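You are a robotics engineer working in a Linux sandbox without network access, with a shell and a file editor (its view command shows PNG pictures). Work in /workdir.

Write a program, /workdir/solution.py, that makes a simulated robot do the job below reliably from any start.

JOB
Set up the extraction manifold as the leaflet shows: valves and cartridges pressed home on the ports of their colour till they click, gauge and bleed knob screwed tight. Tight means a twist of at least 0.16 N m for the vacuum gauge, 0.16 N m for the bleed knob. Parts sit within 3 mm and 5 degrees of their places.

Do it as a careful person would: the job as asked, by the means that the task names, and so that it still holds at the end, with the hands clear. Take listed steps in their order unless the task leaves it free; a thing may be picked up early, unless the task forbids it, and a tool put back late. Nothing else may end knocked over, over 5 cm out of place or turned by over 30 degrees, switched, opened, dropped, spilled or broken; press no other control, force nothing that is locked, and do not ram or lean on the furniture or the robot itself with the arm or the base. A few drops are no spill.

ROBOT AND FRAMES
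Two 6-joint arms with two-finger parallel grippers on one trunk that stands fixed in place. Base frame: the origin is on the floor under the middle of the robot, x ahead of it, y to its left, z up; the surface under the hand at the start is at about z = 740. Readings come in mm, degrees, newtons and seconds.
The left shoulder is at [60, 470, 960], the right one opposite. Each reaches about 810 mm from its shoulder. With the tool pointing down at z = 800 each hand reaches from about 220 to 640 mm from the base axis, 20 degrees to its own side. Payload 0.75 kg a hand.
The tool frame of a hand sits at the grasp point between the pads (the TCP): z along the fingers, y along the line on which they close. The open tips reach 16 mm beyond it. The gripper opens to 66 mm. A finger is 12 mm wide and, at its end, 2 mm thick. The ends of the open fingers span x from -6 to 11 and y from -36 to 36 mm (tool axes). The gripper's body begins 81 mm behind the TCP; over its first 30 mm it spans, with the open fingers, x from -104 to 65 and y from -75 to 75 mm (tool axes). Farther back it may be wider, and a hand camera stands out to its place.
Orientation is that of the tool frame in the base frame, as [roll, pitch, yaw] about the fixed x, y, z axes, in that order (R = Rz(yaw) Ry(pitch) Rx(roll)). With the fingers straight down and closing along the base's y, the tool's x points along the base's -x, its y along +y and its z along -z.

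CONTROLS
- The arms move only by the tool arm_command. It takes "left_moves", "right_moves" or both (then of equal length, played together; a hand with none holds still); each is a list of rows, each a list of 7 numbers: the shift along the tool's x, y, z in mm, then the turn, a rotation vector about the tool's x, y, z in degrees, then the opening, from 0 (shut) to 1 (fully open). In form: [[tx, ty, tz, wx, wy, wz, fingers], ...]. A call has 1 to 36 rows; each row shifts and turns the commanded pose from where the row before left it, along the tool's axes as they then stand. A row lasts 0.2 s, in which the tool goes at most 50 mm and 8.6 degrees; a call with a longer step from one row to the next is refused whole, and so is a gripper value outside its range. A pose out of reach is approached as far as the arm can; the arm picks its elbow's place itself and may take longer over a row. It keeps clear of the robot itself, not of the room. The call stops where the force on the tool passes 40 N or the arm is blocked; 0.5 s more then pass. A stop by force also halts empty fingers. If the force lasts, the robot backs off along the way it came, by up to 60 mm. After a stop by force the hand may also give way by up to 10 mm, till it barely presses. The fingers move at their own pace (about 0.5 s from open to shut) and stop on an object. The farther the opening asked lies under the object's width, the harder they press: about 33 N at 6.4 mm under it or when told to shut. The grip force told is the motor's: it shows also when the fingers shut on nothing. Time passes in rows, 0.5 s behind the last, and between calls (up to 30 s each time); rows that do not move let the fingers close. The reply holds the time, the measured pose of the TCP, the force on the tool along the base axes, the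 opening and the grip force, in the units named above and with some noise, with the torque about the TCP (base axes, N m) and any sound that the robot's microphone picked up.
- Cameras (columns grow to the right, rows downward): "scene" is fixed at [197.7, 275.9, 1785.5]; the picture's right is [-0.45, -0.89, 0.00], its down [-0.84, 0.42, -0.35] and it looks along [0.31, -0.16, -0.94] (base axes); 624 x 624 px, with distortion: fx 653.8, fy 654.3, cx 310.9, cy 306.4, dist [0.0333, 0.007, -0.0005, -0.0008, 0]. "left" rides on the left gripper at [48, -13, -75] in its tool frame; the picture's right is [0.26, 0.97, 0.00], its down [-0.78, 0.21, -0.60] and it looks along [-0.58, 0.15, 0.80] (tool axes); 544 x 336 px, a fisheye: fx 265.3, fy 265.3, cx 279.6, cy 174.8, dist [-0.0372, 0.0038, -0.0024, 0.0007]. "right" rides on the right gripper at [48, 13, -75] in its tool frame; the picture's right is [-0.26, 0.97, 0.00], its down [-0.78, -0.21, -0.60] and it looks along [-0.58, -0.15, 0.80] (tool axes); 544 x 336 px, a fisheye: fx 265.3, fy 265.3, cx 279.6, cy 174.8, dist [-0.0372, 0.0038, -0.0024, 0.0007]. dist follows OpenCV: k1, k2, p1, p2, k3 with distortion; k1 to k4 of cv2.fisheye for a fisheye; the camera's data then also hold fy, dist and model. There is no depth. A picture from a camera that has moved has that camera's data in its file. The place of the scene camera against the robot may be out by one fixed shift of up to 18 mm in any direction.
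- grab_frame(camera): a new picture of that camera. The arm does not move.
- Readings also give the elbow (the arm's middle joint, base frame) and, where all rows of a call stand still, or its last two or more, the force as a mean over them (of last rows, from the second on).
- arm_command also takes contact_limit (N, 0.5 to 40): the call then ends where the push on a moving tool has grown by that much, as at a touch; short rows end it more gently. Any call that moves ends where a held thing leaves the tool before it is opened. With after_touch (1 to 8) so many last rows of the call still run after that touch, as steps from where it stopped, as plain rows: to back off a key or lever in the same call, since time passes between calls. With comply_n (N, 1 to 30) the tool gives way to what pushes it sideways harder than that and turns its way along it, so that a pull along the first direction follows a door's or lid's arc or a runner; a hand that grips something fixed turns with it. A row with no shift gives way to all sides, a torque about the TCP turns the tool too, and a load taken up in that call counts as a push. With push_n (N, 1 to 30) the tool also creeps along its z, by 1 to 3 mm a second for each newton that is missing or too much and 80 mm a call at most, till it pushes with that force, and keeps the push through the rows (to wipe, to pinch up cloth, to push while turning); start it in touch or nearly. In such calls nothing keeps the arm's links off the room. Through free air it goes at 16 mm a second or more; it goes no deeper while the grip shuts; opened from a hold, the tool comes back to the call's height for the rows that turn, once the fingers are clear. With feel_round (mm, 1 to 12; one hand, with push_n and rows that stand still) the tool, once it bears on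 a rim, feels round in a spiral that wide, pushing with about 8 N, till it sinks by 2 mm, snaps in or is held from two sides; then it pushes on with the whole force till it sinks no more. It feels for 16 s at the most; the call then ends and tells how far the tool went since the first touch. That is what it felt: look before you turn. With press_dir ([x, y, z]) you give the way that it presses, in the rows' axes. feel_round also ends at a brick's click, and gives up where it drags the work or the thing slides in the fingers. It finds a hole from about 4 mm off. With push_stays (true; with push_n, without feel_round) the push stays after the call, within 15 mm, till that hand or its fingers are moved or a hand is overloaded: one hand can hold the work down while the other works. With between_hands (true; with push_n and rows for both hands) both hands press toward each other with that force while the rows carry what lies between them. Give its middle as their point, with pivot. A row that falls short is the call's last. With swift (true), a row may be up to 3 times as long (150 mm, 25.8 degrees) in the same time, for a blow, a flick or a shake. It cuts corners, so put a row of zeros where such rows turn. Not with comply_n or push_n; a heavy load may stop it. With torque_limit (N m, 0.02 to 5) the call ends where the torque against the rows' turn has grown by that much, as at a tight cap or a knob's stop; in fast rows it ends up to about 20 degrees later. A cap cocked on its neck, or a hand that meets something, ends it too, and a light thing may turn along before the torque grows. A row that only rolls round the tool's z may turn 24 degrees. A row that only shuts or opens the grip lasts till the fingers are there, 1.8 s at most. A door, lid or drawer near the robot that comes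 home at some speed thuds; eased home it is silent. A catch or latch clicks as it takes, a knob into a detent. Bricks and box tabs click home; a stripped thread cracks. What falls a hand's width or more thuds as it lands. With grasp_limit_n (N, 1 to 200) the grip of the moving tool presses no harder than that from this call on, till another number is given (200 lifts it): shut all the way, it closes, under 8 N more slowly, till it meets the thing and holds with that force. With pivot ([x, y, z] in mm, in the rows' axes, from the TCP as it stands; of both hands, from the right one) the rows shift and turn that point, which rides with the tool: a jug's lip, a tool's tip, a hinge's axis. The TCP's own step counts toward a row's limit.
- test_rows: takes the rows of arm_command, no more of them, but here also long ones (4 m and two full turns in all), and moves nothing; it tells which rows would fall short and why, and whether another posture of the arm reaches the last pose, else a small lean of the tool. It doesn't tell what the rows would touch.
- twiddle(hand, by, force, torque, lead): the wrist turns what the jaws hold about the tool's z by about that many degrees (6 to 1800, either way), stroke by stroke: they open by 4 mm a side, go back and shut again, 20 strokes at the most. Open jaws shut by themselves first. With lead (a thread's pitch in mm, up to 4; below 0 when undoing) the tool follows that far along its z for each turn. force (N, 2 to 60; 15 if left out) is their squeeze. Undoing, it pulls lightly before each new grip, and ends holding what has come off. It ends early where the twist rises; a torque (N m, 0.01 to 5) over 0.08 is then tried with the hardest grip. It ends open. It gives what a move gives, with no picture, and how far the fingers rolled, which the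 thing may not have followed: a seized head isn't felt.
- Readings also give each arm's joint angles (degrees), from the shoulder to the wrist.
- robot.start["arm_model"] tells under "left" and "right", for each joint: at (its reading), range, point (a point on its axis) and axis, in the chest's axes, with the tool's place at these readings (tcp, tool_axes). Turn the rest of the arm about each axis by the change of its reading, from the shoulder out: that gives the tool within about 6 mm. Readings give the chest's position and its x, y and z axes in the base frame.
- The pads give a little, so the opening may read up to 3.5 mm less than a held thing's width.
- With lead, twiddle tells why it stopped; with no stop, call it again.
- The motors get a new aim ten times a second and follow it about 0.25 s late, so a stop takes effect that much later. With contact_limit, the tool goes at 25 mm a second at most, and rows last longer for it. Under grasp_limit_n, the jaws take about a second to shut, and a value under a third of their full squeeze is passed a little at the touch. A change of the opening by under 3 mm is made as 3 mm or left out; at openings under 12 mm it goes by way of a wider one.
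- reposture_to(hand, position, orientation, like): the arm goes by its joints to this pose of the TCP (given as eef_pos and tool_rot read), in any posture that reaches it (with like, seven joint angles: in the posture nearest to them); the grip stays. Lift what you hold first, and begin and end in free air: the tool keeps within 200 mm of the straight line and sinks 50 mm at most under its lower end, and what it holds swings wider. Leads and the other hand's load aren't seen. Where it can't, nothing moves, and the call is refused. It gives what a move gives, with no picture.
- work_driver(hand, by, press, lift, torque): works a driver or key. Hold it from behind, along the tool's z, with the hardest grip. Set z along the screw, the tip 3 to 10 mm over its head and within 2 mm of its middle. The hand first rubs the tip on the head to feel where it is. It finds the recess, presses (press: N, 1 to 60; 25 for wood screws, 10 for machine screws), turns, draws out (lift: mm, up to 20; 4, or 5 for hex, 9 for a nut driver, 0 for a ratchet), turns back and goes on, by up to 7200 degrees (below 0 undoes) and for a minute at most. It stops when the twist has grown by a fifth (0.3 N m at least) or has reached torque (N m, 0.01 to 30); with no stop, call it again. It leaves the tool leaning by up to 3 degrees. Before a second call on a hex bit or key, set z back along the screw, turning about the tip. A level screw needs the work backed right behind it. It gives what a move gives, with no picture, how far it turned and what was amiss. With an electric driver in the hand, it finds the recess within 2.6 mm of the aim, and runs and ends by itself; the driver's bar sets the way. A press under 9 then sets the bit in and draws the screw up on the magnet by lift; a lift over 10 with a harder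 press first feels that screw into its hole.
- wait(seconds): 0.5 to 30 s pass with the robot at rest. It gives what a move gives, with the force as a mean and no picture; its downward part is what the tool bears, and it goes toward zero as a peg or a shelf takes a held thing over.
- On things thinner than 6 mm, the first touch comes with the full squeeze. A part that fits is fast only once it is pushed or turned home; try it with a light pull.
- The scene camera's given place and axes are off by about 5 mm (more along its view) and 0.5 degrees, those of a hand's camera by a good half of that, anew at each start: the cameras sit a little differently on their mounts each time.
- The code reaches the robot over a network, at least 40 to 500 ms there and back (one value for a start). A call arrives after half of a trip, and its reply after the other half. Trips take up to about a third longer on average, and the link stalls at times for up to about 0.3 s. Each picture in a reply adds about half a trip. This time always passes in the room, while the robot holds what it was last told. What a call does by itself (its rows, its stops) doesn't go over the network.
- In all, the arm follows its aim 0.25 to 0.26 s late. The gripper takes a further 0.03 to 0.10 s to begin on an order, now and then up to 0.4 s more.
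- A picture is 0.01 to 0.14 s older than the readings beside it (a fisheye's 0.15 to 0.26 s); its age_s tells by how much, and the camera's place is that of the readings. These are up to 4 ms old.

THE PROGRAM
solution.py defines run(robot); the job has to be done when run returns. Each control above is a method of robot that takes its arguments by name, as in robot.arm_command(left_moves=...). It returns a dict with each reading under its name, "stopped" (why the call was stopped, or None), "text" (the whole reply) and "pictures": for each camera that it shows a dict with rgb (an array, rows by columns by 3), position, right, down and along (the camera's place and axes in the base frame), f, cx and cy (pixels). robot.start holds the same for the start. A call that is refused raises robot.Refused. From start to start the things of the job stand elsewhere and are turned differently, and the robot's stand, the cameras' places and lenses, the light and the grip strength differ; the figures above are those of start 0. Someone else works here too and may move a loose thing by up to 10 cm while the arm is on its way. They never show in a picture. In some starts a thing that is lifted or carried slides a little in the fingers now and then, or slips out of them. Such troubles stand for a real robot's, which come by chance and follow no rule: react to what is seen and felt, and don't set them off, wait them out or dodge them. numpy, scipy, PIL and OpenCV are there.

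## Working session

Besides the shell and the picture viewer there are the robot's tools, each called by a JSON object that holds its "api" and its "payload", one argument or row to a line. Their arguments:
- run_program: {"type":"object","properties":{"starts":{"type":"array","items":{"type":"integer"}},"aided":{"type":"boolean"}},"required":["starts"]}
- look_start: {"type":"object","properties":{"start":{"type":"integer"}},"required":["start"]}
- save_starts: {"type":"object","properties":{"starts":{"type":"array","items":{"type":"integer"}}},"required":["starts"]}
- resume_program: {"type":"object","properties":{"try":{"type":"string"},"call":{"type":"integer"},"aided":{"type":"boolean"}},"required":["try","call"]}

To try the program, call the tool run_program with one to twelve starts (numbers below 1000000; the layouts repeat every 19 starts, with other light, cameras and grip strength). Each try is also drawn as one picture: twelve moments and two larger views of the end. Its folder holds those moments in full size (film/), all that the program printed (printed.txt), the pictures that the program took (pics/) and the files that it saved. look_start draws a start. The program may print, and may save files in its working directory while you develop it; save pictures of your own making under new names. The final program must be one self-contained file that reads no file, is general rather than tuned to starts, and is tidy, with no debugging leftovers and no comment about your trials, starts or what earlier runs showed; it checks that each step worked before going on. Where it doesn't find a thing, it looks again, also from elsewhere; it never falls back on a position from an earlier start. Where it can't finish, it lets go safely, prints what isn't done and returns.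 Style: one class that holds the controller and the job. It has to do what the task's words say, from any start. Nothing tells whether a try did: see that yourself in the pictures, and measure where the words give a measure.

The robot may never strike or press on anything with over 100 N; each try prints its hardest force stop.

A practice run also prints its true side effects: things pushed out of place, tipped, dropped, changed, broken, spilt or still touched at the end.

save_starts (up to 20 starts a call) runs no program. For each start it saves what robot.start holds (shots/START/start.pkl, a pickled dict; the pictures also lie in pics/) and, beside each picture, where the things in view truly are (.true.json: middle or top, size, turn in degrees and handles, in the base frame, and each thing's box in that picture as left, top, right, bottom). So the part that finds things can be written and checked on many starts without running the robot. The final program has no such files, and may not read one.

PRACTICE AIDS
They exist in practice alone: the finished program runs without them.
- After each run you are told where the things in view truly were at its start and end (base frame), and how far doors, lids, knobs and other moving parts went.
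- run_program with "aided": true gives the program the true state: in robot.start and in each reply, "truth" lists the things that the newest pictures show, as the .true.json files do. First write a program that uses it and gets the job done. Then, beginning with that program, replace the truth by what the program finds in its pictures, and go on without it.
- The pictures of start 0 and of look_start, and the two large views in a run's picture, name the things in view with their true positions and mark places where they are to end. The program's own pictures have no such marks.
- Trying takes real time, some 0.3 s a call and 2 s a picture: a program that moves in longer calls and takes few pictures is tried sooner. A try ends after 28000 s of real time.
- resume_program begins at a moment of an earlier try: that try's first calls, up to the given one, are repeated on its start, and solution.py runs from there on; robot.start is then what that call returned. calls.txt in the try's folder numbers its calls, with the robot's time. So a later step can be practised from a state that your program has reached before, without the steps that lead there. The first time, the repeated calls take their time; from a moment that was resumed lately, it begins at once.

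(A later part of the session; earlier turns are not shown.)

```bash
cd /workdir; cat p_core.py
```

```text
# ---------------------------------------------------------------- the controller and the job

HANDS = ("left", "right")
SIDE = {"left": 1, "right": -1}
OTHER = {"left": "right", "right": "left"}
REACH, EASY_REACH = 586.0, 552.0  # from shoulder to wrist
LOWEST = 9.0  # degrees that the upper arm still rises at the shoulder's stop
GIVE = np.array([0, 0.23, 0.15, 0.4, 0.4, 0])  # degrees that a joint yields to 1 N m
TIGHT = 0.16  # N m
SQUEEZE = {"knob": 200, "gauge": 25}  # grips at which the pads slip at about twice that twist
CRAMPED = -18  # the worst rating of a hold that is still tried
TRIES = 5
WRING = 25  # degrees to each side by which a part is turned out of a port
PLAY = doubt([1.0, 1.0, 0.05], [0.03, 0.03, 0.4])  # how far a touch may jog a thing that stands


def work_area(hand):
    """Spots that cover the table within a hand's reach, the likeliest first."""
    return [np.array([x, SIDE[hand] * y, TABLE]) for y in (260, 60, 460) for x in (550, 400, 700)]


class Trouble(Exception):
    """A step did not go as planned."""


class ManifoldJob:
    """Keeps one estimate of arms, cameras and things, moves the arms by it and does the leaflet's steps."""

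    def __init__(self, robot):
        self.robot, self.now = robot, robot.start
        self.shapes, self.packed = kit()
        self.nodes, self.spread, self.arms = {}, np.zeros((0, 0)), {}
        self.holds, self.barred, self.lost, self.unsure, self.clicks = {}, {}, set(), [], 0
        self.first_scene, self.known = None, set()
        chest = frame(self.now["chest position"], square_up(np.transpose(self.now["chest axes"])))
        for hand in HANDS:
            chain = make_chain(self.now["arm_model"][hand], chest)
            read = self.read_pose(hand)
            given = inverse(read) @ make_view(self.now["pictures"][hand])["pose"]
            self.arms[hand] = {"chain": chain, "joints": chain["at"], "seen at": chain["at"], "given": given,
                               "command": shifted(read, 5 * UP), "bias": np.zeros(6), "opening": 1.0, "offsets": np.zeros(6),
                               "sums": 0.1 * np.eye(3, 4), "slot": self.new_slot(np.diag(np.radians([0.9, 0.7, 0.9, 2.3, 2, 2.3]) ** 2))}
            about = lever(frame(chain["shoulder"]), np.eye(4))
            self.add(hand + " base", None, np.eye(4), about @ doubt(2.5, 0.3) @ about.T)
            self.add(hand, hand + " base", np.eye(4), doubt(0.8, 0.25))
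            self.add(hand + " camera", hand, given, doubt(3.2, 0.3))
        self.add("scene camera", None, make_view(self.now["pictures"]["scene"])["pose"], doubt(10, 0.5))
        self.take_in(self.now)

    # ------------------------------------------------------------ the estimate: a tree of poses with one covariance

    def new_slot(self, spread):
        size = len(self.spread)
        self.spread = np.pad(self.spread, (0, 6))
        self.spread[size:, size:] = spread
        return slice(size, size + 6)

    def add(self, name, parent, local, spread):
        """Puts a thing at a pose on its parent, forgetting what was known about it."""
        slot = self.nodes[name]["slot"] if name in self.nodes else self.new_slot(spread)
        self.spread[slot], self.spread[:, slot] = 0, 0
        self.spread[slot, slot] = spread
        self.nodes[name] = {"parent": parent, "local": local, "slot": slot}

    def loosen(self, name, spread):
        slot = self.nodes[name]["slot"]
        self.spread[slot, slot] += spread

    def trace(self, name):
        """A node's pose, and its twist for each error in the estimate."""
        if name is None:
            return np.eye(4), np.zeros((6, len(self.spread)))
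        node = self.nodes[name]
        pose, rates = self.trace(node["parent"])
        if name in self.arms:
            arm = self.arms[name]
            link, joint_rates = forward(arm["chain"], arm["joints"] + arm["offsets"])
            rates = lever(pose, pose @ link) @ rates
            rates[:, arm["slot"]] += spin(pose) @ joint_rates
            pose = pose @ link
        rates = lever(pose, pose @ node["local"]) @ rates
        pose = pose @ node["local"]
        rates[:, node["slot"]] += spin(pose)
        return pose, rates

    def pose(self, name):
        return self.trace(name)[0]

    def relation(self, name, other):
        """Both poses, and the twist of the first against the other for each error in the estimate."""
        (pose, rates), (base, base_rates) = self.trace(name), self.trace(other)
        return pose, base, rates - lever(base, pose) @ base_rates

    def hand_to(self, name, parent, spread):
        """From now on the thing rides with another parent."""
        pose, base, link = self.relation(name, parent)
        node, change = self.nodes[name], np.eye(len(self.spread))
        change[node["slot"]] = spin(pose).T @ link
        self.spread = change @ self.spread @ change.T
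        node["parent"], node["local"] = parent, inverse(base) @ pose
        self.loosen(name, spread)

    def lose(self, name):
        self.hand_to(name, None, doubt(30, 10))
        self.lost.add(name)

    def correct(self, change):
        for node in self.nodes.values():
            node["local"] = nudged(node["local"], change[node["slot"]])
        for arm in self.arms.values():
            arm["offsets"] = arm["offsets"] + change[arm["slot"]]

    def children(self, parent):
        return [name for name, node in self.nodes.items() if node["parent"] == parent and name in self.shapes]

    def things(self):
        return [name for name in self.nodes if name in self.shapes]

    def held(self, hand):
        return next(iter(self.children(hand)), None)

    # ------------------------------------------------------------ looking

    def tool_at(self, hand, view):
        """The tool's reading at a picture's moment. The camera's given place has a fixed shift, learnt as the hand turns."""
        arm, read = self.arms[hand], self.read_pose(hand)
        tool = view["pose"] @ inverse(arm["given"])
        rates = np.eye(3) - read[:3, :3] @ arm["chain"]["tool"][:3, :3].T
        arm["sums"] = arm["sums"] + rates.T @ np.c_[rates, view["pose"][:3, 3] - carry(read, arm["given"][:3, 3])]
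        return shifted(tool, -rates @ np.linalg.solve(arm["sums"][:, :3], arm["sums"][:, 3]))

    def snap(self, camera):
        """A new picture, with the fingers masked and the arm's joints brought up to its moment."""
        view = make_view(self.robot.grab_frame(camera=camera)["pictures"][camera])
        view["camera"] = camera + " camera"
        if camera in self.arms:
            arm, slot = self.arms[camera], self.nodes[camera]["slot"]
            arm["joints"] = backward(arm["chain"], self.tool_at(camera, view), arm["joints"])
            keep = 0.97 * np.exp(-np.linalg.norm(arm["joints"] - arm["seen at"]) / np.radians(60))
            arm["seen at"] = arm["joints"]
            self.nodes[camera]["local"] = blend(np.eye(4), self.nodes[camera]["local"], keep)
            self.spread[slot] *= keep
            self.spread[:, slot] *= keep
            self.loosen(camera, (1 - keep ** 2) * doubt(0.8, 0.25))
            view["free"] = view["lens"] = lit_area(view["rgb"])
            to_camera = inverse(self.nodes[view["camera"]]["local"])
            for side, piece in itertools.product((1, -1), FINGER):
                blank_out(view, carry(to_camera, finger_points(hull_points(piece, 20), side, self.gap(camera))))
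                blank_out(view, carry(to_camera, finger_points(piece, side, self.gap(camera))))
        return view

    def outline(self, view, name):
        """The edges of a thing, and of what is packed in it, that nothing hides from the view's camera."""
        inside = [child for child in self.children(name) if name in ("stand", "tray")]
        model = joined(self.shapes[name], [(self.shapes[child], self.nodes[child]["local"][:3, 3]) for child in inside])
        pose, eye = self.pose(name), self.pose(view["camera"])[:3, 3]
        table = visible_edges(model, carry(inverse(pose), eye))
        for other in self.things():
            if other != name and other not in inside:
                back = inverse(self.pose(other))
                table = table[~hidden(self.shapes[other], carry(back, eye), carry(back @ pose, table[:, :3]))]
        return shape([table])

    def measure(self, view, name, least=0.6, model=None, leeway=None):
        """Fits a thing's outline in a view and, if enough of it is found, corrects the estimate.

        The leeway is how far it may have moved unnoticed; it is granted if that fits clearly better."""
        model = model or self.outline(view, name)
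        pose, view["pose"], link = self.relation(name, view["camera"])
        prior = link @ self.spread @ link.T + (doubt(0.08, 0.04) if view["fisheye"] else doubt(1.0, 0.2))
        found = locate(view, model, pose, prior)
        if leeway is not None and (found is None or found["share"] < 0.97 or found["surprise"] > 15):
            wide = prior + spin(pose) @ leeway @ spin(pose).T
            moved = locate(view, model, pose, wide)
            if moved and moved["share"] >= least and (found is None or merit(moved, 1.0) > 1.1 * merit(found, 1.0) + 3):
                self.loosen(name, leeway)
                found, prior = moved, wide
        if found is None or found["share"] < least or found["count"] < 14 or found["surprise"] > 45:
            return False
        gain = self.spread @ link.T @ np.linalg.inv(prior)
        seen = inverse(view["pose"]) @ found["pose"]
        for _ in range(3 if view["fisheye"] else 1):
            self.correct(gain @ gap_between(self.pose(name), self.pose(view["camera"]) @ seen))
        self.spread -= gain @ (prior - found["doubt"]) @ gain.T
        self.spread = (self.spread + self.spread.T) / 2
        return True

    def slip(self, name, shift, turn_degrees):
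        """The doubt of a held thing that may have slid and pivoted between the pads."""
        local = self.nodes[name]["local"]
        closing = np.array([0.0, 1.0, 0.0])
        pads = frame(PINCH, square_up(np.stack([np.cross(closing, local[:3, 2]), closing, local[:3, 2]], 1)))
        rates = spin(local).T @ lever(pads, local) @ spin(pads)
        return rates @ doubt(shift * np.array([0.4, 0.1, 1]), turn_degrees * np.array([0.5, 1, 0.5])) @ rates.T

    def sight_fingers(self, hand):
        """Finds where the hand's camera truly sits, from the fingers in its picture."""
        view = self.snap(hand)
        view["free"] = view["lens"]
        return self.measure(view, hand, 0.8, finger_outline(self.gap(hand)))

    def find(self, view, name, spots, least=0.5):
        """Searches a picture for a thing round each of the spots. A small one may have toppled since it was seen."""
        view["pose"] = self.pose(view["camera"])
        root = "tank" if self.nodes.get(name, {}).get("parent") else name
        level, eye = TABLE if root == name else self.pose(name)[2, 3], view["pose"][:3, 3]
        flat, pitch = (plumb_view(view, (*spots[0][:2], level)), 55) if view["fisheye"] else (dict(view), 110)
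        model = joined(self.shapes[name], [(self.shapes[part], at) for part, (holder, at) in self.packed.items()
                                           if holder == name and self.nodes.get(part, {"parent": name})["parent"] == name])
        rests = [(np.eye(4), [0] if name not in SLABS else range(-180, 180 if name in ("tank", "tray", "lid") else 0, 5))]
        if name not in SLABS and root == name:
            if name in self.known:
                rests += [(rest, range(0, 360, 15)) for rest in topples(name, model)]
                if not view["fisheye"]:
                    flat["free"] = changes(self.first_scene, view["image"])
            for other in set(self.things()) - self.lost - {name, *map(self.held, HANDS)}:
                for corners in solid_corners(self.shapes[other]):
                    blank_out(flat, carry(inverse(flat["pose"]) @ self.pose(other), corners))
        steps, finds = np.arange(-110, 111, pitch), []
        places = sorted({(*(np.rint(spot[:2] / pitch) * pitch + (x, y)), level) for spot in spots for x in steps for y in steps})
        for rest, yaws in rests:
            ranked = search(flat, model, [upright(place, yaw) @ rest for place in places for yaw in yaws],
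                            0.8 * pitch * flat["f"][0] / (eye[2] - level))
            fits = [fit(flat, model, guess, doubt([60, 60, 8], [0.5, 0.5, 6]), guess, shift) for _, guess, shift in ranked[:12]]
            finds += [{**one, "rest": rest} for one in fits if one]
        found = best_fit(finds)
        if found: print("FIND", name, round(found["share"], 2), found["count"], len(visible_edges(model, carry(inverse(found["pose"]), eye))))
        if found is None or found["share"] < 0.58 or found["count"] < least * len(visible_edges(model, carry(inverse(found["pose"]), eye))):
            return False
        at = (found["pose"] @ inverse(found["rest"]))[:3, 3]
        pose = upright(eye + (at - eye) * (level - eye[2]) / (at[2] - eye[2]), yaw_of(found["pose"])) @ found["rest"]
        if root != name:
            pose = pose @ inverse(self.pose(name)) @ self.pose(root)
        loose = doubt([20, 20, 0.3], [1.5, 1.5, 12] if is_toppled(pose) else [0.1, 0.1, 4])
        self.add(root, None, pose, spin(pose).T @ loose @ spin(pose))
        for part, (holder, at) in self.packed.items():
            if holder == name and part not in self.nodes:
                self.add(part, name, frame(at), doubt([0.3, 0.3, 0.1], 0.4))
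        return self.measure(view, name, 0.5)

    # ------------------------------------------------------------ readings

    def read_pose(self, hand):
        return frame(self.now[hand + "_eef_pos"], Rotation.from_euler("xyz", self.now[hand + "_tool_rot"], degrees=True).as_matrix())

    def gap(self, hand):
        return self.now[hand + "_finger_gap"]

    def take_in(self, reply):
        self.now = reply
        self.clicks += "heard: snap" in reply.get("text", "")
        for hand, arm in self.arms.items():
            arm["joints"] = backward(arm["chain"], self.read_pose(hand), np.radians(reply[hand + "_joint angles"])[arm["chain"]["real"]])
```

```bash
cd /workdir; cat p_move.py p_run.py d_dev.py xall.py
```

```text
    # ------------------------------------------------------------ moving (poses are true ones, as far as they are known)

    def joints_for(self, hand, goal, near=None):
        """The joint readings at which the tool is at the goal."""
        arm = self.arms[hand]
        local = inverse(self.pose(hand + " base")) @ goal @ inverse(self.nodes[hand]["local"])
        return backward(arm["chain"], local, (arm["joints"] if near is None else near) + arm["offsets"]) - arm["offsets"]

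    def outreach(self, hand, goal):
        """The way from the shoulder to where the wrist would be."""
        chain = self.arms[hand]["chain"]
        return carry(goal, chain["wrist"]) - carry(self.nodes[hand + " base"]["local"], chain["shoulder"])

    def stretch(self, hand, goal):
        return np.linalg.norm(self.outreach(hand, goal))

    def slopes(self, hand, goal):
        """How steeply the upper arm and the forearm would rise."""
        out, links = self.outreach(hand, goal), np.array(self.arms[hand]["chain"]["links"])
        far = np.linalg.norm(out)
        return np.arcsin(out[2] / far) + [1, -1] * np.arccos(np.minimum((far ** 2 + links ** 2 - links[::-1] ** 2) / (2 * far * links), 1))

    def bend(self, hand, goal):
        """How many degrees the tool would be off the forearm's line, or off the side where the wrist flips."""
        slope, ahead = self.slopes(hand, goal)[1], unit(self.outreach(hand, goal) * [1, 1, 0])
        under = goal[:3, 2] @ (np.sin(slope) * ahead - np.cos(slope) * UP)
        aside = abs(goal[:3, 2] @ np.cross(UP, ahead))
        return np.degrees(np.arcsin(min(np.hypot(under, aside) if under > 0 else max(aside + 0.3 * under, 0), 1)))

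    def bearing(self, hand, goal):
        """The heading from the shoulder to the tool, and by how much the tool's own heading differs from it."""
        way = goal[:3, 3] - self.arms[hand]["chain"]["shoulder"]
        ahead = np.degrees(np.arctan2(way[1], way[0]))
        return ahead, wrap(heading_of(goal) - ahead)

    def drawn_in(self, hand, goal, reach=REACH):
        """The goal, moved level toward the shoulder as far as needed to reach it."""
        out = self.outreach(hand, goal)
        spare = np.sqrt(max(reach ** 2 - out[2] ** 2, 0)) - np.linalg.norm(out[:2])
        return shifted(goal, min(spare, 0) * np.append(unit(out[:2]), 0))

    def slack(self, hand, joints, push=0.0):
        """How far each joint sags from its aim while the tool pushes down so hard, and how far friction makes it trail."""
        chain = self.arms[hand]["chain"]
        pose, rates = forward(chain, joints)
        wrist, body, tip = (-(lever(pose, pose @ frame(point)) @ rates)[2] for point in (chain["wrist"], (0, 0, -100), PINCH))
        load = 0.00981 * (0.7 * wrist + 0.9 * body)
        load[1] += 0.00981 * (wrist[1] - wrist[2])
        weight = kind_of(self.held(hand))["weight"] if self.held(hand) else 0.0
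        return (np.radians(load * [0, 0.12, 0.05, 0, 0, 0] + 0.001 * GIVE * (weight - push) * tip),
                np.radians([0.17, 0.57 + 0.05 * abs(load[1]), 0.9 - 0.11 * abs(load[2]), 0.1, 0.2, 0.2]))

    def aim(self, hand):
        """Where the motors are told to be; a stop leaves them an offset that bears the arm's weight."""
        arm = self.arms[hand]
        return backward(arm["chain"], arm["command"], arm["joints"]) + arm["bias"]

    def send(self, hand, steps, **options):
        """Plays a row for each step: an aim for the joints, a new opening in mm, or None to hold still."""
        arm, rows = self.arms[hand], []
        for step in steps:
            if np.isscalar(step):
                arm["opening"] = float(np.clip(step / FULL_GAP, 0, 1))
            start = arm["command"]
            goal = forward(arm["chain"], step - arm["bias"])[0] if np.ndim(step) else start
            twist = gap_between(start, goal)
            count = int(max(np.linalg.norm(twist[:3]) / 48, np.linalg.norm(twist[3:]) / np.radians(8.5))) + 1
            for share in np.arange(1, count + 1) / count:
                part = inverse(arm["command"]) @ blend(start, goal, share)
                row = np.round(np.r_[part[:3, 3], np.degrees(turn_of(part))], 4)
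                rows.append([*row.tolist(), arm["opening"]])
                arm["command"] = nudged(arm["command"], np.r_[row[:3], np.radians(row[3:])])
        for first in range(0, len(rows), 36):
            self.take_in(self.robot.arm_command(**{hand + "_moves": rows[first:first + 36]}, **options))
            stopped = self.now["stopped"] or ("out of reach" if "out of reach" in self.now["text"] else None)
            if stopped:
                arm["command"], arm["bias"] = self.read_pose(hand), -self.slack(hand, arm["joints"])[0]
            name = self.held(hand)
            if name and self.gap(hand) < kind_of(name)["width"] - 7:
                self.lose(name)
                raise Trouble(f"the {name} slipped out of the fingers")
            if stopped:
                return stopped
        return None

    def follow(self, hand, steps, relax=True, **options):
        """Like send, but through poses, with sag and friction made up for. Learns from what the end misses by."""
        arm = self.arms[hand]
        joints, aims, resting = arm["joints"], [], True
        for step in steps:
            if not np.ndim(step):
                aims.append(step)
                resting = True
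                continue
            before, joints = joints, self.joints_for(hand, step, joints)
            sag, drag = self.slack(hand, joints)
            push = drag * np.clip((joints - before) / np.radians(0.04), -1, 1)
            if resting and len(steps) > 1:
                aims.append(before - sag + push)
            aims.append(joints - sag + push)
            resting = False
        stopped = self.send(hand, aims + [None, None, joints - sag][:3 if relax else 1], **options)
        if not stopped:
            believed = backward(arm["chain"], arm["command"], arm["joints"])
            arm["command"] = forward(arm["chain"], believed + 0.4 * np.clip(arm["joints"] - joints, -0.02, 0.02))[0]
        return stopped

    def glide(self, hand, *goals, pace=30.0, opening=None, **options):
        """Takes the wrist along straight lines to the goals, easing in and out."""
        wrist, poses = frame(self.arms[hand]["chain"]["wrist"]), []
        for start, goal in zip([self.pose(hand), *goals], goals):
            twist = gap_between(start, goal)
            count = int(1.4 * max(np.linalg.norm(twist[:3]), 280 * np.linalg.norm(twist[3:])) / pace) + 1
            shares = (1 - np.cos(np.pi * np.arange(1, count + 1) / count)) / 2
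            shares = 0.75 * shares + 0.25 * np.arange(1, count + 1) / count
            poses += [blend(start @ wrist, goal @ wrist, share) @ inverse(wrist) for share in shares]
        return self.follow(hand, poses if opening is None else [opening, *poses], **options)

    def settle(self, hand, goal, point=PINCH, within=0.5, tries=6):
        """Corrects the tool until a point on it is where the goal has it. Gives what it still misses by."""
        for attempt in range(tries + 1):
            miss = carry(goal, point) - carry(self.pose(hand), point)
            if attempt == tries or np.linalg.norm(miss * [1, 1, 0.4]) < within or self.glide(hand, goal, pace=8):
                break
        return miss

    def swung(self, hand, aim, point, by):
        """The aim with a point on the tool swung sideways round the wrist, whose joints have little friction."""
        chain = self.arms[hand]["chain"]
        pose = forward(chain, aim)[0]
        wrist = carry(pose, chain["wrist"])
        out = carry(pose, point) - wrist
        swing = np.cross(out, by - UP * (by @ out) / out[2]) / (out @ out)
        return backward(chain, twisted(pose, np.r_[0, 0, 0, swing], wrist), aim)

    def creep(self, hand, point, by):
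        """Moves a point on the tool a few mm by shoulder and wrist alone; the elbow's friction would spoil it."""
        arm, aim = self.arms[hand], self.aim(hand)
        if by[2]:
            pose, rates = forward(arm["chain"], arm["joints"])
            way = (lever(pose, pose @ frame(point)) @ rates)[:3, 1]
            sag, drag = self.slack(hand, arm["joints"])
            aim[1] = arm["joints"][1] + by[2] / way[2] - sag[1] + drag[1] * np.sign(by[2] / way[2])
            by = by - way * by[2] / way[2]
        aim = self.swung(hand, aim, point, by)
        roll = np.radians([0, 0, 0, 0, 0, 2])  # small steps are only followed while some joint is on the move
        return self.send(hand, [aim + roll, aim - roll, aim])

    def trim(self, hand, goal, point=PINCH, within=0.5, tries=6):
        """Nudges the tool sideways until a point on it is over where the goal has it."""
        for attempt in range(tries + 1):
            miss = (carry(goal, point) - carry(self.pose(hand), point)) * [1, 1, 0]
            if attempt == tries or np.linalg.norm(miss) < within:
                return np.linalg.norm(miss)
            self.creep(hand, point, 0.8 * miss)

    def press(self, hand, goal, push, aside=np.zeros(3)):
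        """Leans down on what keeps the tool from the goal, with all joints loaded so that the push is straight."""
        joints = self.joints_for(hand, goal)
        sag, drag = self.slack(hand, joints, push)
        aim = joints - sag + drag * np.clip((self.slack(hand, joints)[0] - sag) / np.radians(0.1), -1, 1)
        return self.send(hand, [*np.linspace(self.aim(hand), self.swung(hand, aim, PINCH, aside), 5)[1:], None])

    def rise(self, hand, height):
        """Lifts the tool. A stretched arm moves its shoulder and then its elbow: together, their friction reads as a blow."""
        start, arm = self.pose(hand), self.arms[hand]
        if self.stretch(hand, start) < EASY_REACH + 12:
            return self.glide(hand, shifted(start, UP * height), pace=8)
        joints, aims = arm["joints"], []
        for shoulder, elbow in ((-6.0 - height / 11, -0.2), (0.2, 11.0)):
            change = np.radians([0, shoulder, elbow, 0, -shoulder - elbow, 0])
            for share in np.linspace(0, 1, 10):
                sag, drag = self.slack(hand, joints + share * change)
                aims.append(joints + share * change - sag + 0.7 * drag * np.sign(change))
            joints = joints + change
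        return self.send(hand, aims + [None, joints - sag])

    def set_fingers(self, hand, opening, **options):
        self.send(hand, [opening], **options)

    def route(self, hand, goal):
        """The poses through which the hand, and what it holds, goes over everything on the table."""
        start, held = self.pose(hand), self.held(hand)
        top = max([TABLE + RIM] + [self.pose(name)[2, 3] + height_of(self.shapes[name]) for name in self.things() if name != held])
        level = top + 30 + (start[2, 3] - self.pose(held)[2, 3] if held else 20)
        ends = [shifted(pose, UP * max(level - pose[2, 3], 0)) for pose in (start, goal)]
        ways = [self.drawn_in(hand, end, EASY_REACH) for end, pose in zip(ends, (start, goal)) if pose[2, 3] < level - 5]
        if np.linalg.norm((goal - start)[:2, 3]) < 50:
            ways = []
        headings = [sum(self.bearing(hand, end)) for end in ends]
        if np.ptp(headings) > 160 or min(self.bend(hand, blend(*ends, share)) for share in np.linspace(0.1, 0.9, 9)) < 10:
            middle = tool_pose(blend(*ends, 0.5)[:3, 3], np.mean(headings), 0)
            ways = [self.drawn_in(hand, pose) for pose in (ends[0], middle, ends[1])]
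        return [*ways, self.drawn_in(hand, goal)]

    def travel(self, hand, goal, **options):
        """Goes to a pose in free air; more slowly with a heavy load, or after a stop."""
        heavy = self.held(hand) and kind_of(self.held(hand))["weight"] > 3
        for pace in (12, 8, 6) if heavy else (30, 12, 6):
            if not self.glide(hand, *self.route(hand, goal), pace=pace, **options):
                return
        raise Trouble(f"the {hand} arm was stopped on its way")

    def park(self, hand):
        shoulder = self.arms[hand]["chain"]["shoulder"]
        heading = SIDE[hand] * 70
        goal = upright(shoulder, heading) @ tool_pose((200, 0, 70), 0, 0)
        if np.linalg.norm((goal - self.pose(hand))[:3, 3]) > 40:
            self.travel(hand, tool_pose(shoulder + [230, 0, 70], 0, 0))
            self.glide(hand, goal, pace=45)


def run(robot):
    ManifoldJob(robot).work()

import pickle, base64, time, zlib
np.set_printoptions(precision=1,suppress=True,linewidth=200)
def overlay(view,items,scale=2):
    im=cv2.resize((255*(view['rgb']/255.)**.8).astype(np.uint8),None,fx=scale,fy=scale,interpolation=cv2.INTER_CUBIC)
    for model,pose in items:
        t,px,n=draw_outline(view,model,pose)
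        if not len(t): continue
        miss,found=find_edges(view,px,n,t[:,15:],1.5)
        for p,m,f in zip(px,miss,found):
            cv2.circle(im,tuple(np.rint(((p+.5)*scale-.5)*16).astype(int)),16,(0,255,0) if f and abs(m)<1 else (255,0,255),-1,cv2.LINE_AA,4)
    return im
class Spy:
    def __init__(s,robot): s.r=robot; s.n=0; s.start=robot.start; s.Refused=robot.Refused; s.truth=robot.start.get('truth'); s.calls=[]
    def __getattr__(s,k):
        def f(**kw):
            r=getattr(s.r,k)(**kw); s.n+=1
            if r.get('truth'): s.truth=r['truth']
            s.calls.append((s.n,k,kw,{a:b for a,b in r.items() if a!='pictures'}))
            if k!='grab_frame':
                ex=[l for l in r['text'].split('\n') if l and not l.startswith(('left_','right_','time','chest','left joints','right joints','stops so far','stopped in'))]
                if ex or r['stopped']: print(f'   [{s.n}] t={r["time"]} stopped={r["stopped"]}',ex)
            return r
        return f
TN={'vial':'amber vial','rack':'vial rack','lid':'manifold lid','valve':'flow valve','cartridge':'extraction cartridge','gauge':'vacuum gauge','knob':'bleed knob','tank':'glass vacuum tank'}
class Dev(ManifoldJob):
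    def __init__(s,robot,state=None):
        robot=Spy(robot); s.shots=[]
        if state:
            s.__dict__.update(pickle.loads(zlib.decompress(base64.b64decode(state)))); s.robot=robot; robot.n=s.n0; [s.__dict__.setdefault(k,v) for k,v in dict(known=set(OWNERS),holds={},lost=set(),unsure=[],barred={},clicks=0).items()]; s.shapes,s.packed=kit(); s.first_scene=np.float32(getattr(s,'first_scene',0))
            for a in s.arms.values(): a.setdefault('bias',np.zeros(6)); a.setdefault('sums',0.1*np.eye(3,4)); p=a['chain']['points']; a['chain']['links']=(np.linalg.norm(p[2]-p[1]),np.linalg.norm(p[4]-p[2]))
            if 'left_eef_pos' in robot.start: s.take_in(robot.start)
        else: ManifoldJob.__init__(s,robot)
    def state(s):
        d={k:v for k,v in s.__dict__.items() if k not in('robot','shots','shapes','packed','view','first_scene') and not callable(v)}; d['now']={k:v for k,v in s.now.items() if k!='pictures'}; d['n0']=s.robot.n; return d
    def mark(s,tag):
        open(f'state_{s.robot.n}.txt','w').write(base64.b64encode(zlib.compress(pickle.dumps({**s.state(),'first_scene':np.float16(s.first_scene)}))).decode()); print(f'== MARK {tag} call {s.robot.n} t={s.now["time"]}')
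    def snap(s,camera):
        v=ManifoldJob.snap(s,camera); s.shots.append(dict(n=s.robot.n,view={k:(cv2.imencode('.jpg',x,[cv2.IMWRITE_JPEG_QUALITY,98,cv2.IMWRITE_JPEG_SAMPLING_FACTOR,cv2.IMWRITE_JPEG_SAMPLING_FACTOR_444])[1] if k=='rgb' else np.packbits(x) if k in('free','lens') else x) for k,x in v.items() if k!='image'},state=zlib.compress(pickle.dumps(s.state())),truth=s.robot.truth,items=[])); return v
    def true(s,name):
        k=[v for a,v in TN.items() if a in name]; T=[t for t in s.robot.truth or [] if k and t['name']==k[0]]
        if not T: return ''
        c=carry(s.pose(name),UP*height_of(s.shapes[name])/2); t=min(T,key=lambda t:np.linalg.norm(c-t['centre']))
        return f"true {t['centre']} yaw {t['yaw']} tilt {t['tilt']} z {t['foot_top_z']} est-true {c-t['centre']}"
    def measure(s,view,name,least=0.6,model=None,leeway=None):
        global locate
        got=[]; keep=locate
        def spy(*a):
            got.append(keep(*a)); return got[-1]
        model=model or s.outline(view,name); locate=spy; cam=view['camera']; a=inverse(s.pose(cam))@s.pose(name); c0=s.pose(cam)
        ok=ManifoldJob.measure(s,view,name,least,model,leeway); locate=keep; f=got[-1]
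        b=inverse(s.pose(cam))@s.pose(name); d=gap_between(c0@a,c0@b)
        print(f"  [{s.robot.n}] {cam[:5]} {name}: {'ok' if ok else 'FAIL'}",*[f and f"{f['share']:.2f}/{f['count']}/s{f['surprise']:.0f}" for f in got],d[:3],np.degrees(d[3:]), s.true(name) if name in s.shapes and (s.nodes[name]['parent'] in HANDS or not ok) else '')
        s.shots[-1]['items'].append((name,model,b if ok or not f else inverse(c0)@f['pose'],ok,np.packbits(view['free'])))
        return ok
    def plan(s,*a):
        h=ManifoldJob.plan(s,*a); print('plan',a[1],{k:round(float(v),1) for k,v in h.items() if k in('at','to','ease','score')}); return h
    def pick(s,hand,name,hold):
        print('pick',name,hold['from'],hold['lean'],s.pose(name)[:3,2]*100); ManifoldJob.pick(s,hand,name,hold)
    def tell(s,tag,hand,goal=None):
        p=s.pose(hand); n=s.held(hand)
        print(f"[{s.robot.n}] {tag}: t={s.now['time']} pinch",carry(p,PINCH),'miss',None if goal is None else carry(goal,PINCH)-carry(p,PINCH),'F',s.now.get(hand+'_mean force',s.now[hand+'_contact_force']),'T',s.now[hand+'_wrist_torque'],'gap',s.gap(hand),s.now[hand+'_grasp_force'])
    def done(s):
        pickle.dump(dict(shots=s.shots,calls=s.robot.calls),open('log.pkl','wb'))
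def guarded(robot,f,state=None):
    j=Dev(robot,state)
    try: f(j)
    except Exception:
        import traceback; print(traceback.format_exc()[-600:])
    j.mark('end'); j.done(); print('\n'*3000)
def job(j):
    if not STATE: j.survey(); j.k=0; j.mark('surveyed')
    for text,*action in j.steps()[j.k:globals().get('LAST',99)]:
        if not j.attempt(*action): print('Trouble: GAVE UP'); break
        j.k+=1; j.mark(text)
    j.leave(); print('UNSURE',j.unsure)
    j.snap('scene')
def run(robot): guarded(robot,job,STATE)
```

```bash
cd /workdir; sed -n 1,290p p_job.py
```

```text
    # ------------------------------------------------------------ finding things

    def survey(self):
        for hand in HANDS:
            self.park(hand)
            for opening in (FULL_GAP, 30):
                self.set_fingers(hand, opening)
                self.sight_fingers(hand)
        view = self.snap("scene")
        self.first_scene = view["image"]
        for name, hand in OWNERS.items():
            if not self.find(view, name, work_area(hand)) or name not in SLABS:
                self.seek(name)

    def leads(self, hand, name):
        """Spots at which a thing may be, the likeliest first, each with the side from which to look."""
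        last = [self.pose(name)[:3, 3]] if name in self.nodes else []
        yield from itertools.product(last, (0, 35, -35))
        self.park(hand)
        view = self.snap("scene")
        if any(self.find(view, name, spots, 0.3) for spots in (last, work_area(hand)) if spots):
            yield from itertools.product([self.pose(name)[:3, 3]], (0, 35, -35))
        yield from ((spot, side) for side in (0, 35, -35) for spot in work_area(hand))

    def seek(self, name):
        """Looks for a thing until a hand's camera has seen it from near by."""
        hand = OWNERS.get(name) or ("left" if self.pose(name)[1, 3] > 0 else "right")
        self.park(OTHER[hand])
        for spot, side in self.leads(hand, name):
            heading, offset = self.bearing(hand, frame(spot))[0] + side, (-120, 0, 190 + height_of(self.shapes[name]))
            self.travel(hand, tool_pose(carry(upright(spot, heading), offset), heading, 15), opening=FULL_GAP)
            if self.find(self.snap(hand), name, [spot]):
                self.known.add(name)
                return
        raise Trouble(f"the {name} was not found")

    def look(self, hand, *names):
        """Measures things in a new picture of a hand's camera, the held one first. Gives those that were seen."""
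        view, held, seen = self.snap(hand), self.held(hand), []
        if held:
            self.loosen(held, self.slip(held, 0.1, 0.15))
            if self.measure(view, held, leeway=self.slip(held, 2.0, 4.0)):
                seen.append(held)
        return seen + [name for name in names if self.measure(view, name, leeway=2 * PLAY)]

    def expect(self, hand, *names):
        """Looks, and objects unless one of the things is where it should be."""
        if not set(names) & set(self.look(hand, *names)):
            self.lost.add(names[0])
            raise Trouble(f"the {names[0]} is not where it was")

    # ------------------------------------------------------------ planning a hold

    def places_without(self, name):
        return {other: self.pose(other) for other in self.things() if other != name}

    def room(self, goal, gaps, places):
        """The least distance from the hand, at each of its gaps, to the table and to the things at these places."""
        points = hand_points(gaps)
        distances = [carry(goal, points)[:, 2].min() - TABLE]
        for name, pose in places.items():
            if np.linalg.norm((pose - goal)[:3, 3]) < 330:
                to_thing, model = inverse(pose) @ goal, self.shapes[name]
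                distances += [distance_to(model, carry(to_thing, points)), distance_to(HOUSING, carry(inverse(to_thing), tips_of(model)))]
        return min(distances)

    def rate_hold(self, hand, goal, lift, gaps, places):
        """How good a pose is for a hold: by the room round the hand, and by how easily the arm takes it up."""
        stretch = max(self.stretch(hand, goal), self.stretch(hand, shifted(goal, UP * lift)))
        bend = min(self.bend(hand, backed_off(goal, height)) for height in (0, 60, 120))
        askew, leeway = abs(self.bearing(hand, goal)[1]), np.degrees(self.slopes(hand, goal)[0]) - LOWEST
        if stretch > REACH or bend < 11 or askew > 135 or leeway < -1 or goal[2, 2] > -0.4:
            return -100.0
        room = self.room(goal, gaps, places)
        strain = 0.02 * askew + 0.08 * max(stretch - EASY_REACH, 0) + 0.25 * max(22 - bend, 0) + 1.5 * max(5 - leeway, 0)
        return min(room, 7) - 2 * max(1 - room, 0) - strain

    def plan(self, hand, name, mouth, depth):
        """Picks the hold with most room and least lean for taking a thing into a socket; a shallower one where it is cramped."""
        kind, source, target = kind_of(name), self.pose(name), shifted(mouth, -depth * UP)
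        places = self.places_without(name)
        swing = (-WRING, 0, WRING) if self.is_plugged(name) else (0,)
        options = []
        for higher in range(0, kind["higher"] + 1, 5):
            hold = {**kind, "at": kind["at"] + higher, "spare": kind["spare"] - 0.3 * higher, "near": 2.4 * higher * (name == "lid")}
            gaps = hold["width"], hold["width"] + hold["spare"]
            for lean in range(kind["lean"], 62, 4):
                @functools.cache
                def taking(heading):
                    failed = any(abs(wrap(heading - barred)) < 12 for barred in self.barred.get(name, ()))
                    return min(self.rate_hold(hand, source @ holding(hold, heading - yaw_of(source) + more, lean),
                                              0 if more else 20, gaps, places) for more in swing) - 12 * failed

                @functools.cache
                def leaving(heading):
                    return self.rate_hold(hand, frame(target[:3, 3]) @ holding(hold, heading, lean),
                                          depth + hold["hover"], gaps, places)

                if name == "lid":
                    pairs = [(yaw_of(source) + side, yaw_of(target) + side) for side in (90, -90)]
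                elif name == "rack":
                    pairs = [(heading + wrap(yaw_of(source) - yaw_of(target), 180), heading) for heading in range(-70, 71, 5)]
                else:
                    ahead = range(-85, 86, 5)
                    pairs = [(max(range(-180, 180, 5) if is_toppled(source) else ahead, key=taking), max(ahead, key=leaving))]
                options += [{**hold, "lean": lean, "from": first - yaw_of(source), "to": second, "ease": taking(first),
                             "score": taking(first) + leaving(second) - 0.08 * lean - 0.3 * higher} for first, second in pairs]
            best = max(options, key=lambda option: option["score"])
            if best["ease"] > 2:
                break
        if best["score"] < -25:
            self.lost.add(self.marks(name)[0])
            raise Trouble(f"the {name} is out of reach")
        return best

    def arc(self, hand, name):
        """The lean and the two headings between which the hand has room to turn a thing on its stud."""
        kind, places = kind_of(name), self.places_without(name)
        point = carry(self.pose("tank"), (*STUDS[name][:2], BLOCK_TOP + kind["at"]))
        options = []
        for lean in range(20, 45, 4):
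            for first in range(0, 90, 5):
                last = first
                while last < first + 95 and self.has_room(hand, point, last, lean, kind["width"] + 7, places):
                    last += 5
                options.append((last - first - 0.3 * lean, lean, first, last - 5))
        return max(options)[1:]

    def has_room(self, hand, point, heading, lean, gap, places):
        goal = pinch_pose(point, heading, lean)
        return self.stretch(hand, goal) < EASY_REACH + 15 and self.bend(hand, goal) > 15 and self.room(goal, (gap,), places) > 2.5

    # ------------------------------------------------------------ picking up and putting down

    def is_plugged(self, name):
        return self.marks(name)[0] == "lid" and name != "lid"

    def marks(self, name):
        """What to measure in order to know where a thing is."""
        parent = self.nodes[name]["parent"]
        if parent in ("stand", "tray"):
            return [parent]
        if parent == "lid" or parent and "valve" in parent:
            return ["lid", name]
        return [name] if parent is None or name == "lid" else ["tank", name]

    def pick(self, hand, name, hold):
        """Takes a thing and notes where it would be put back: on a parent, at a pose, with marks to measure."""
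        marks, plugged = self.marks(name), self.is_plugged(name)

        def goal():
            return self.pose(name) @ holding(hold, hold["from"], hold["lean"])

        above = carry(self.pose(name), tips_of(self.shapes[name]))[:, 2].max() - carry(goal(), PINCH)[2] + 14
        self.travel(hand, backed_off(goal(), above + 70), opening=FULL_GAP)
        self.expect(hand, *marks)
        self.glide(hand, self.drawn_in(hand, backed_off(goal(), above + 25)), pace=15)
        self.expect(hand, *marks)
        self.glide(hand, self.drawn_in(hand, backed_off(goal(), above), REACH + 8), pace=15, opening=hold["width"] + hold["spare"])
        self.expect(hand, *marks)
        self.glide(hand, goal(), pace=8)
        self.look(hand, *marks)
        if np.linalg.norm(self.settle(hand, goal(), within=1.0, tries=3)) > 7:
            self.barred.setdefault(name, []).append(hold["from"] + yaw_of(self.pose(name)))
            raise Trouble(f"the hand does not get to the {name}")
        self.trim(hand, goal(), within=0.6, tries=4)
        self.set_fingers(hand, 0, grasp_limit_n=200)
        if abs(self.gap(hand) - hold["width"] + 1.2) > 3:
            self.lost.add(marks[0])
            raise Trouble(f"the {name} is not in the fingers")
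        mouth = shifted(self.pose(name), UP * hold["entry"])
        self.holds[hand] = {**hold, "home": (self.nodes[name]["parent"], self.nodes[name]["local"], marks)}
        self.hand_to(name, hand, doubt([0.5, 0.5, 0.3], [0.5, 0.5, 1.5]))
        self.look(hand)
        if plugged:
            self.wring_out(hand, mouth)
        self.rise(hand, 20)
        self.look(hand)

    def wring_out(self, hand, mouth):
        """Draws a part out of a port by turning it to and fro; a plain pull would lift the lid."""
        start, angle = self.pose(hand), 0
        for attempt in range(4):
            poses = []
            for turn_to in (WRING, -WRING, WRING, -WRING, 0):
                poses += [twisted(start, np.r_[0, 0, 7 + attempt, 0, 0, np.radians(between)], mouth[:3, 3])
                          for between in np.linspace(angle, turn_to, 2 + abs(turn_to - angle) // 7)[1:]]
                angle = turn_to
            self.follow(hand, poses)
            self.loosen("lid", PLAY)
            if self.pose(self.held(hand))[2, 3] > mouth[2, 3] + 2 and self.measure(self.snap(hand), "lid", 0.72):
                return
        raise Trouble(f"the {self.held(hand)} does not come out of its port")

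    def fetch(self, hand, name, base, mouth, depth):
        """Takes a thing in hand, so held that it can go that deep into a socket of a base thing."""
        if self.held(hand) != name:
            self.park(OTHER[hand])
            for _ in range(4 if kind_of(name)["stands"] else 1):
                if is_toppled(self.pose(name)):
                    self.stand_up(hand, name)
            hold = self.plan(hand, name, self.pose(base) @ frame(mouth), depth)
            if base == "tank":
                self.rehearse(hand, hold, mouth)
            self.pick(hand, name, hold)

    def bare_spot(self, hand, name):
        """The place on a hand's side of the table that is farthest from the other things."""
        def room(spot):
            return min(distance_to(self.shapes[other], carry(inverse(pose), [spot])) for other, pose in self.places_without(name).items())

        return max((np.array([x, SIDE[hand] * y, TABLE]) for x in range(380, 630, 40) for y in range(100, 340, 40)), key=room)

    def stand_up(self, hand, name):
        """Takes a toppled thing to a bare spot. If it can't be stood there at once, it is laid with its top toward the arm."""
        kind, source, spot, places = kind_of(name), self.pose(name), self.bare_spot(hand, name), self.places_without(name)
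        gaps, back = (kind["width"], kind["width"] + kind["spare"]), unit(self.arms[hand]["chain"]["shoulder"] - spot)
        rests = topples(name, self.shapes[name]) + [np.eye(4)] * kind["stands"]
        targets = [upright(spot, yaw) @ rest @ spun(side) for rest in rests for yaw in range(0, 360, 15) for side in (90, -90)]

        def ease(pose, lean):
            return self.rate_hold(hand, pose @ holding(kind, 0, lean), 20, gaps, places)

        options = []
        for lean in range(-180, 180, 6):
            taking, side = max((ease(source @ spun(side), lean), side) for side in range(0, 360, 10))
            for target in targets if taking > CRAMPED else ():
                leaving, gain = ease(target, lean), 10 * (back + UP) @ target[:3, 2] if is_toppled(target) else 40
                options += [(taking + leaving + gain, side, lean, target)] * int(leaving > CRAMPED)
        if not options:
            self.lost.add(name)
            raise Trouble(f"the {name} lies out of reach")
        _, side, lean, target = max(options, key=lambda option: option[0])
        self.pick(hand, name, {**kind, "from": side, "lean": lean, "to": self.bearing(hand, target)[0]})
        goal = target @ inverse(self.nodes[name]["local"] @ spun(side))
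        self.travel(hand, backed_off(goal, 50))
        self.glide(hand, shifted(goal, 8 * UP), shifted(goal, -2 * UP), pace=6)
        self.let_go(hand, None)
        self.seek(name)

    def rehearse(self, hand, hold, mouth):
        """Measures the tank with the empty hand from where the held thing will hide it."""
        for back, rise in ((70, 40), (35, 0), (0, 0)):
            point = carry(self.pose("tank"), mouth) + UP * (hold["at"] + hold["hover"] + rise)
            goal = pinch_pose(point, hold["to"], hold["lean"])
            self.travel(hand, shifted(goal, -back * unit(goal[:3, 2] * [1, 1, 0])), opening=FULL_GAP)
            (self.expect if rise else self.look)(hand, "tank")

    def goal_for(self, hand, base, at):
        """The tool's pose at which the held thing is at a place on a base; a round thing is turned to suit the hold."""
        name, target = self.held(hand), self.pose(base) @ frame(at)
        back = inverse(self.nodes[name]["local"])
        off = self.holds[hand]["to"] - heading_of(target @ back)
        return target @ spun({"lid": 0, "rack": 180 * np.rint(off / 180)}.get(name, off)) @ back

    def place_on(self, name, base):
        return carry(inverse(self.pose(base)), self.pose(name)[:3, 3])

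    def set_in(self, hand, base, mouth, marks):
        """Brings the held thing over a socket and sinks it in lightly, as deep as it needs to be guided."""
        name, hold = self.held(hand), self.holds[hand]

        def goal(height, aside=(0, 0, 0)):
            return shifted(self.goal_for(hand, base, mouth), UP * height + aside)

        def height():
            return self.place_on(name, base)[2] - mouth[2]

        clear = max(TABLE + RIM + 12 - carry(self.pose(base), mouth)[2], 0) if "rack" in marks else 0
        self.travel(hand, backed_off(goal(hold["hover"] + clear), 60))
        self.look(hand, *marks)
        for hover in sorted({hold["hover"] + clear, hold["hover"]}, reverse=True):
            self.glide(hand, self.drawn_in(hand, goal(hover), REACH + 8), pace=12)
            self.look(hand, *marks)
        for ahead, across in ((0, 0), (-1, 0), (1, 0), (0, 1), (0, -1), (-2, 0), (2, 0), (-3, 0), (3, 0)):
            aside = carry(spun(hold["to"]), (1.2 * ahead, 1.2 * across, 0))
            self.glide(hand, goal(5, aside), pace=4)
            self.look(hand, *marks)
            foot = self.nodes[name]["local"][:3, 3]
            self.creep(hand, foot, carry(goal(2, aside), foot) - carry(self.pose(hand), foot))
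            self.trim(hand, goal(2, aside), foot, within=0.45)
            for _ in range(5):
                before = height()
                by = (carry(goal(0, aside), foot) - carry(self.pose(hand), foot)) * (0.7 if before > 0 else 0.3)
                self.creep(hand, foot, np.append(by[:2], -2.5 if before > 0.5 else -4.0))
                if height() < -hold["entry"] or before - height() < 0.4 and before < 1.5:
                    break
            for push in range(3, hold["push"] + 1, 2):
                if height() > -hold["entry"]:
```

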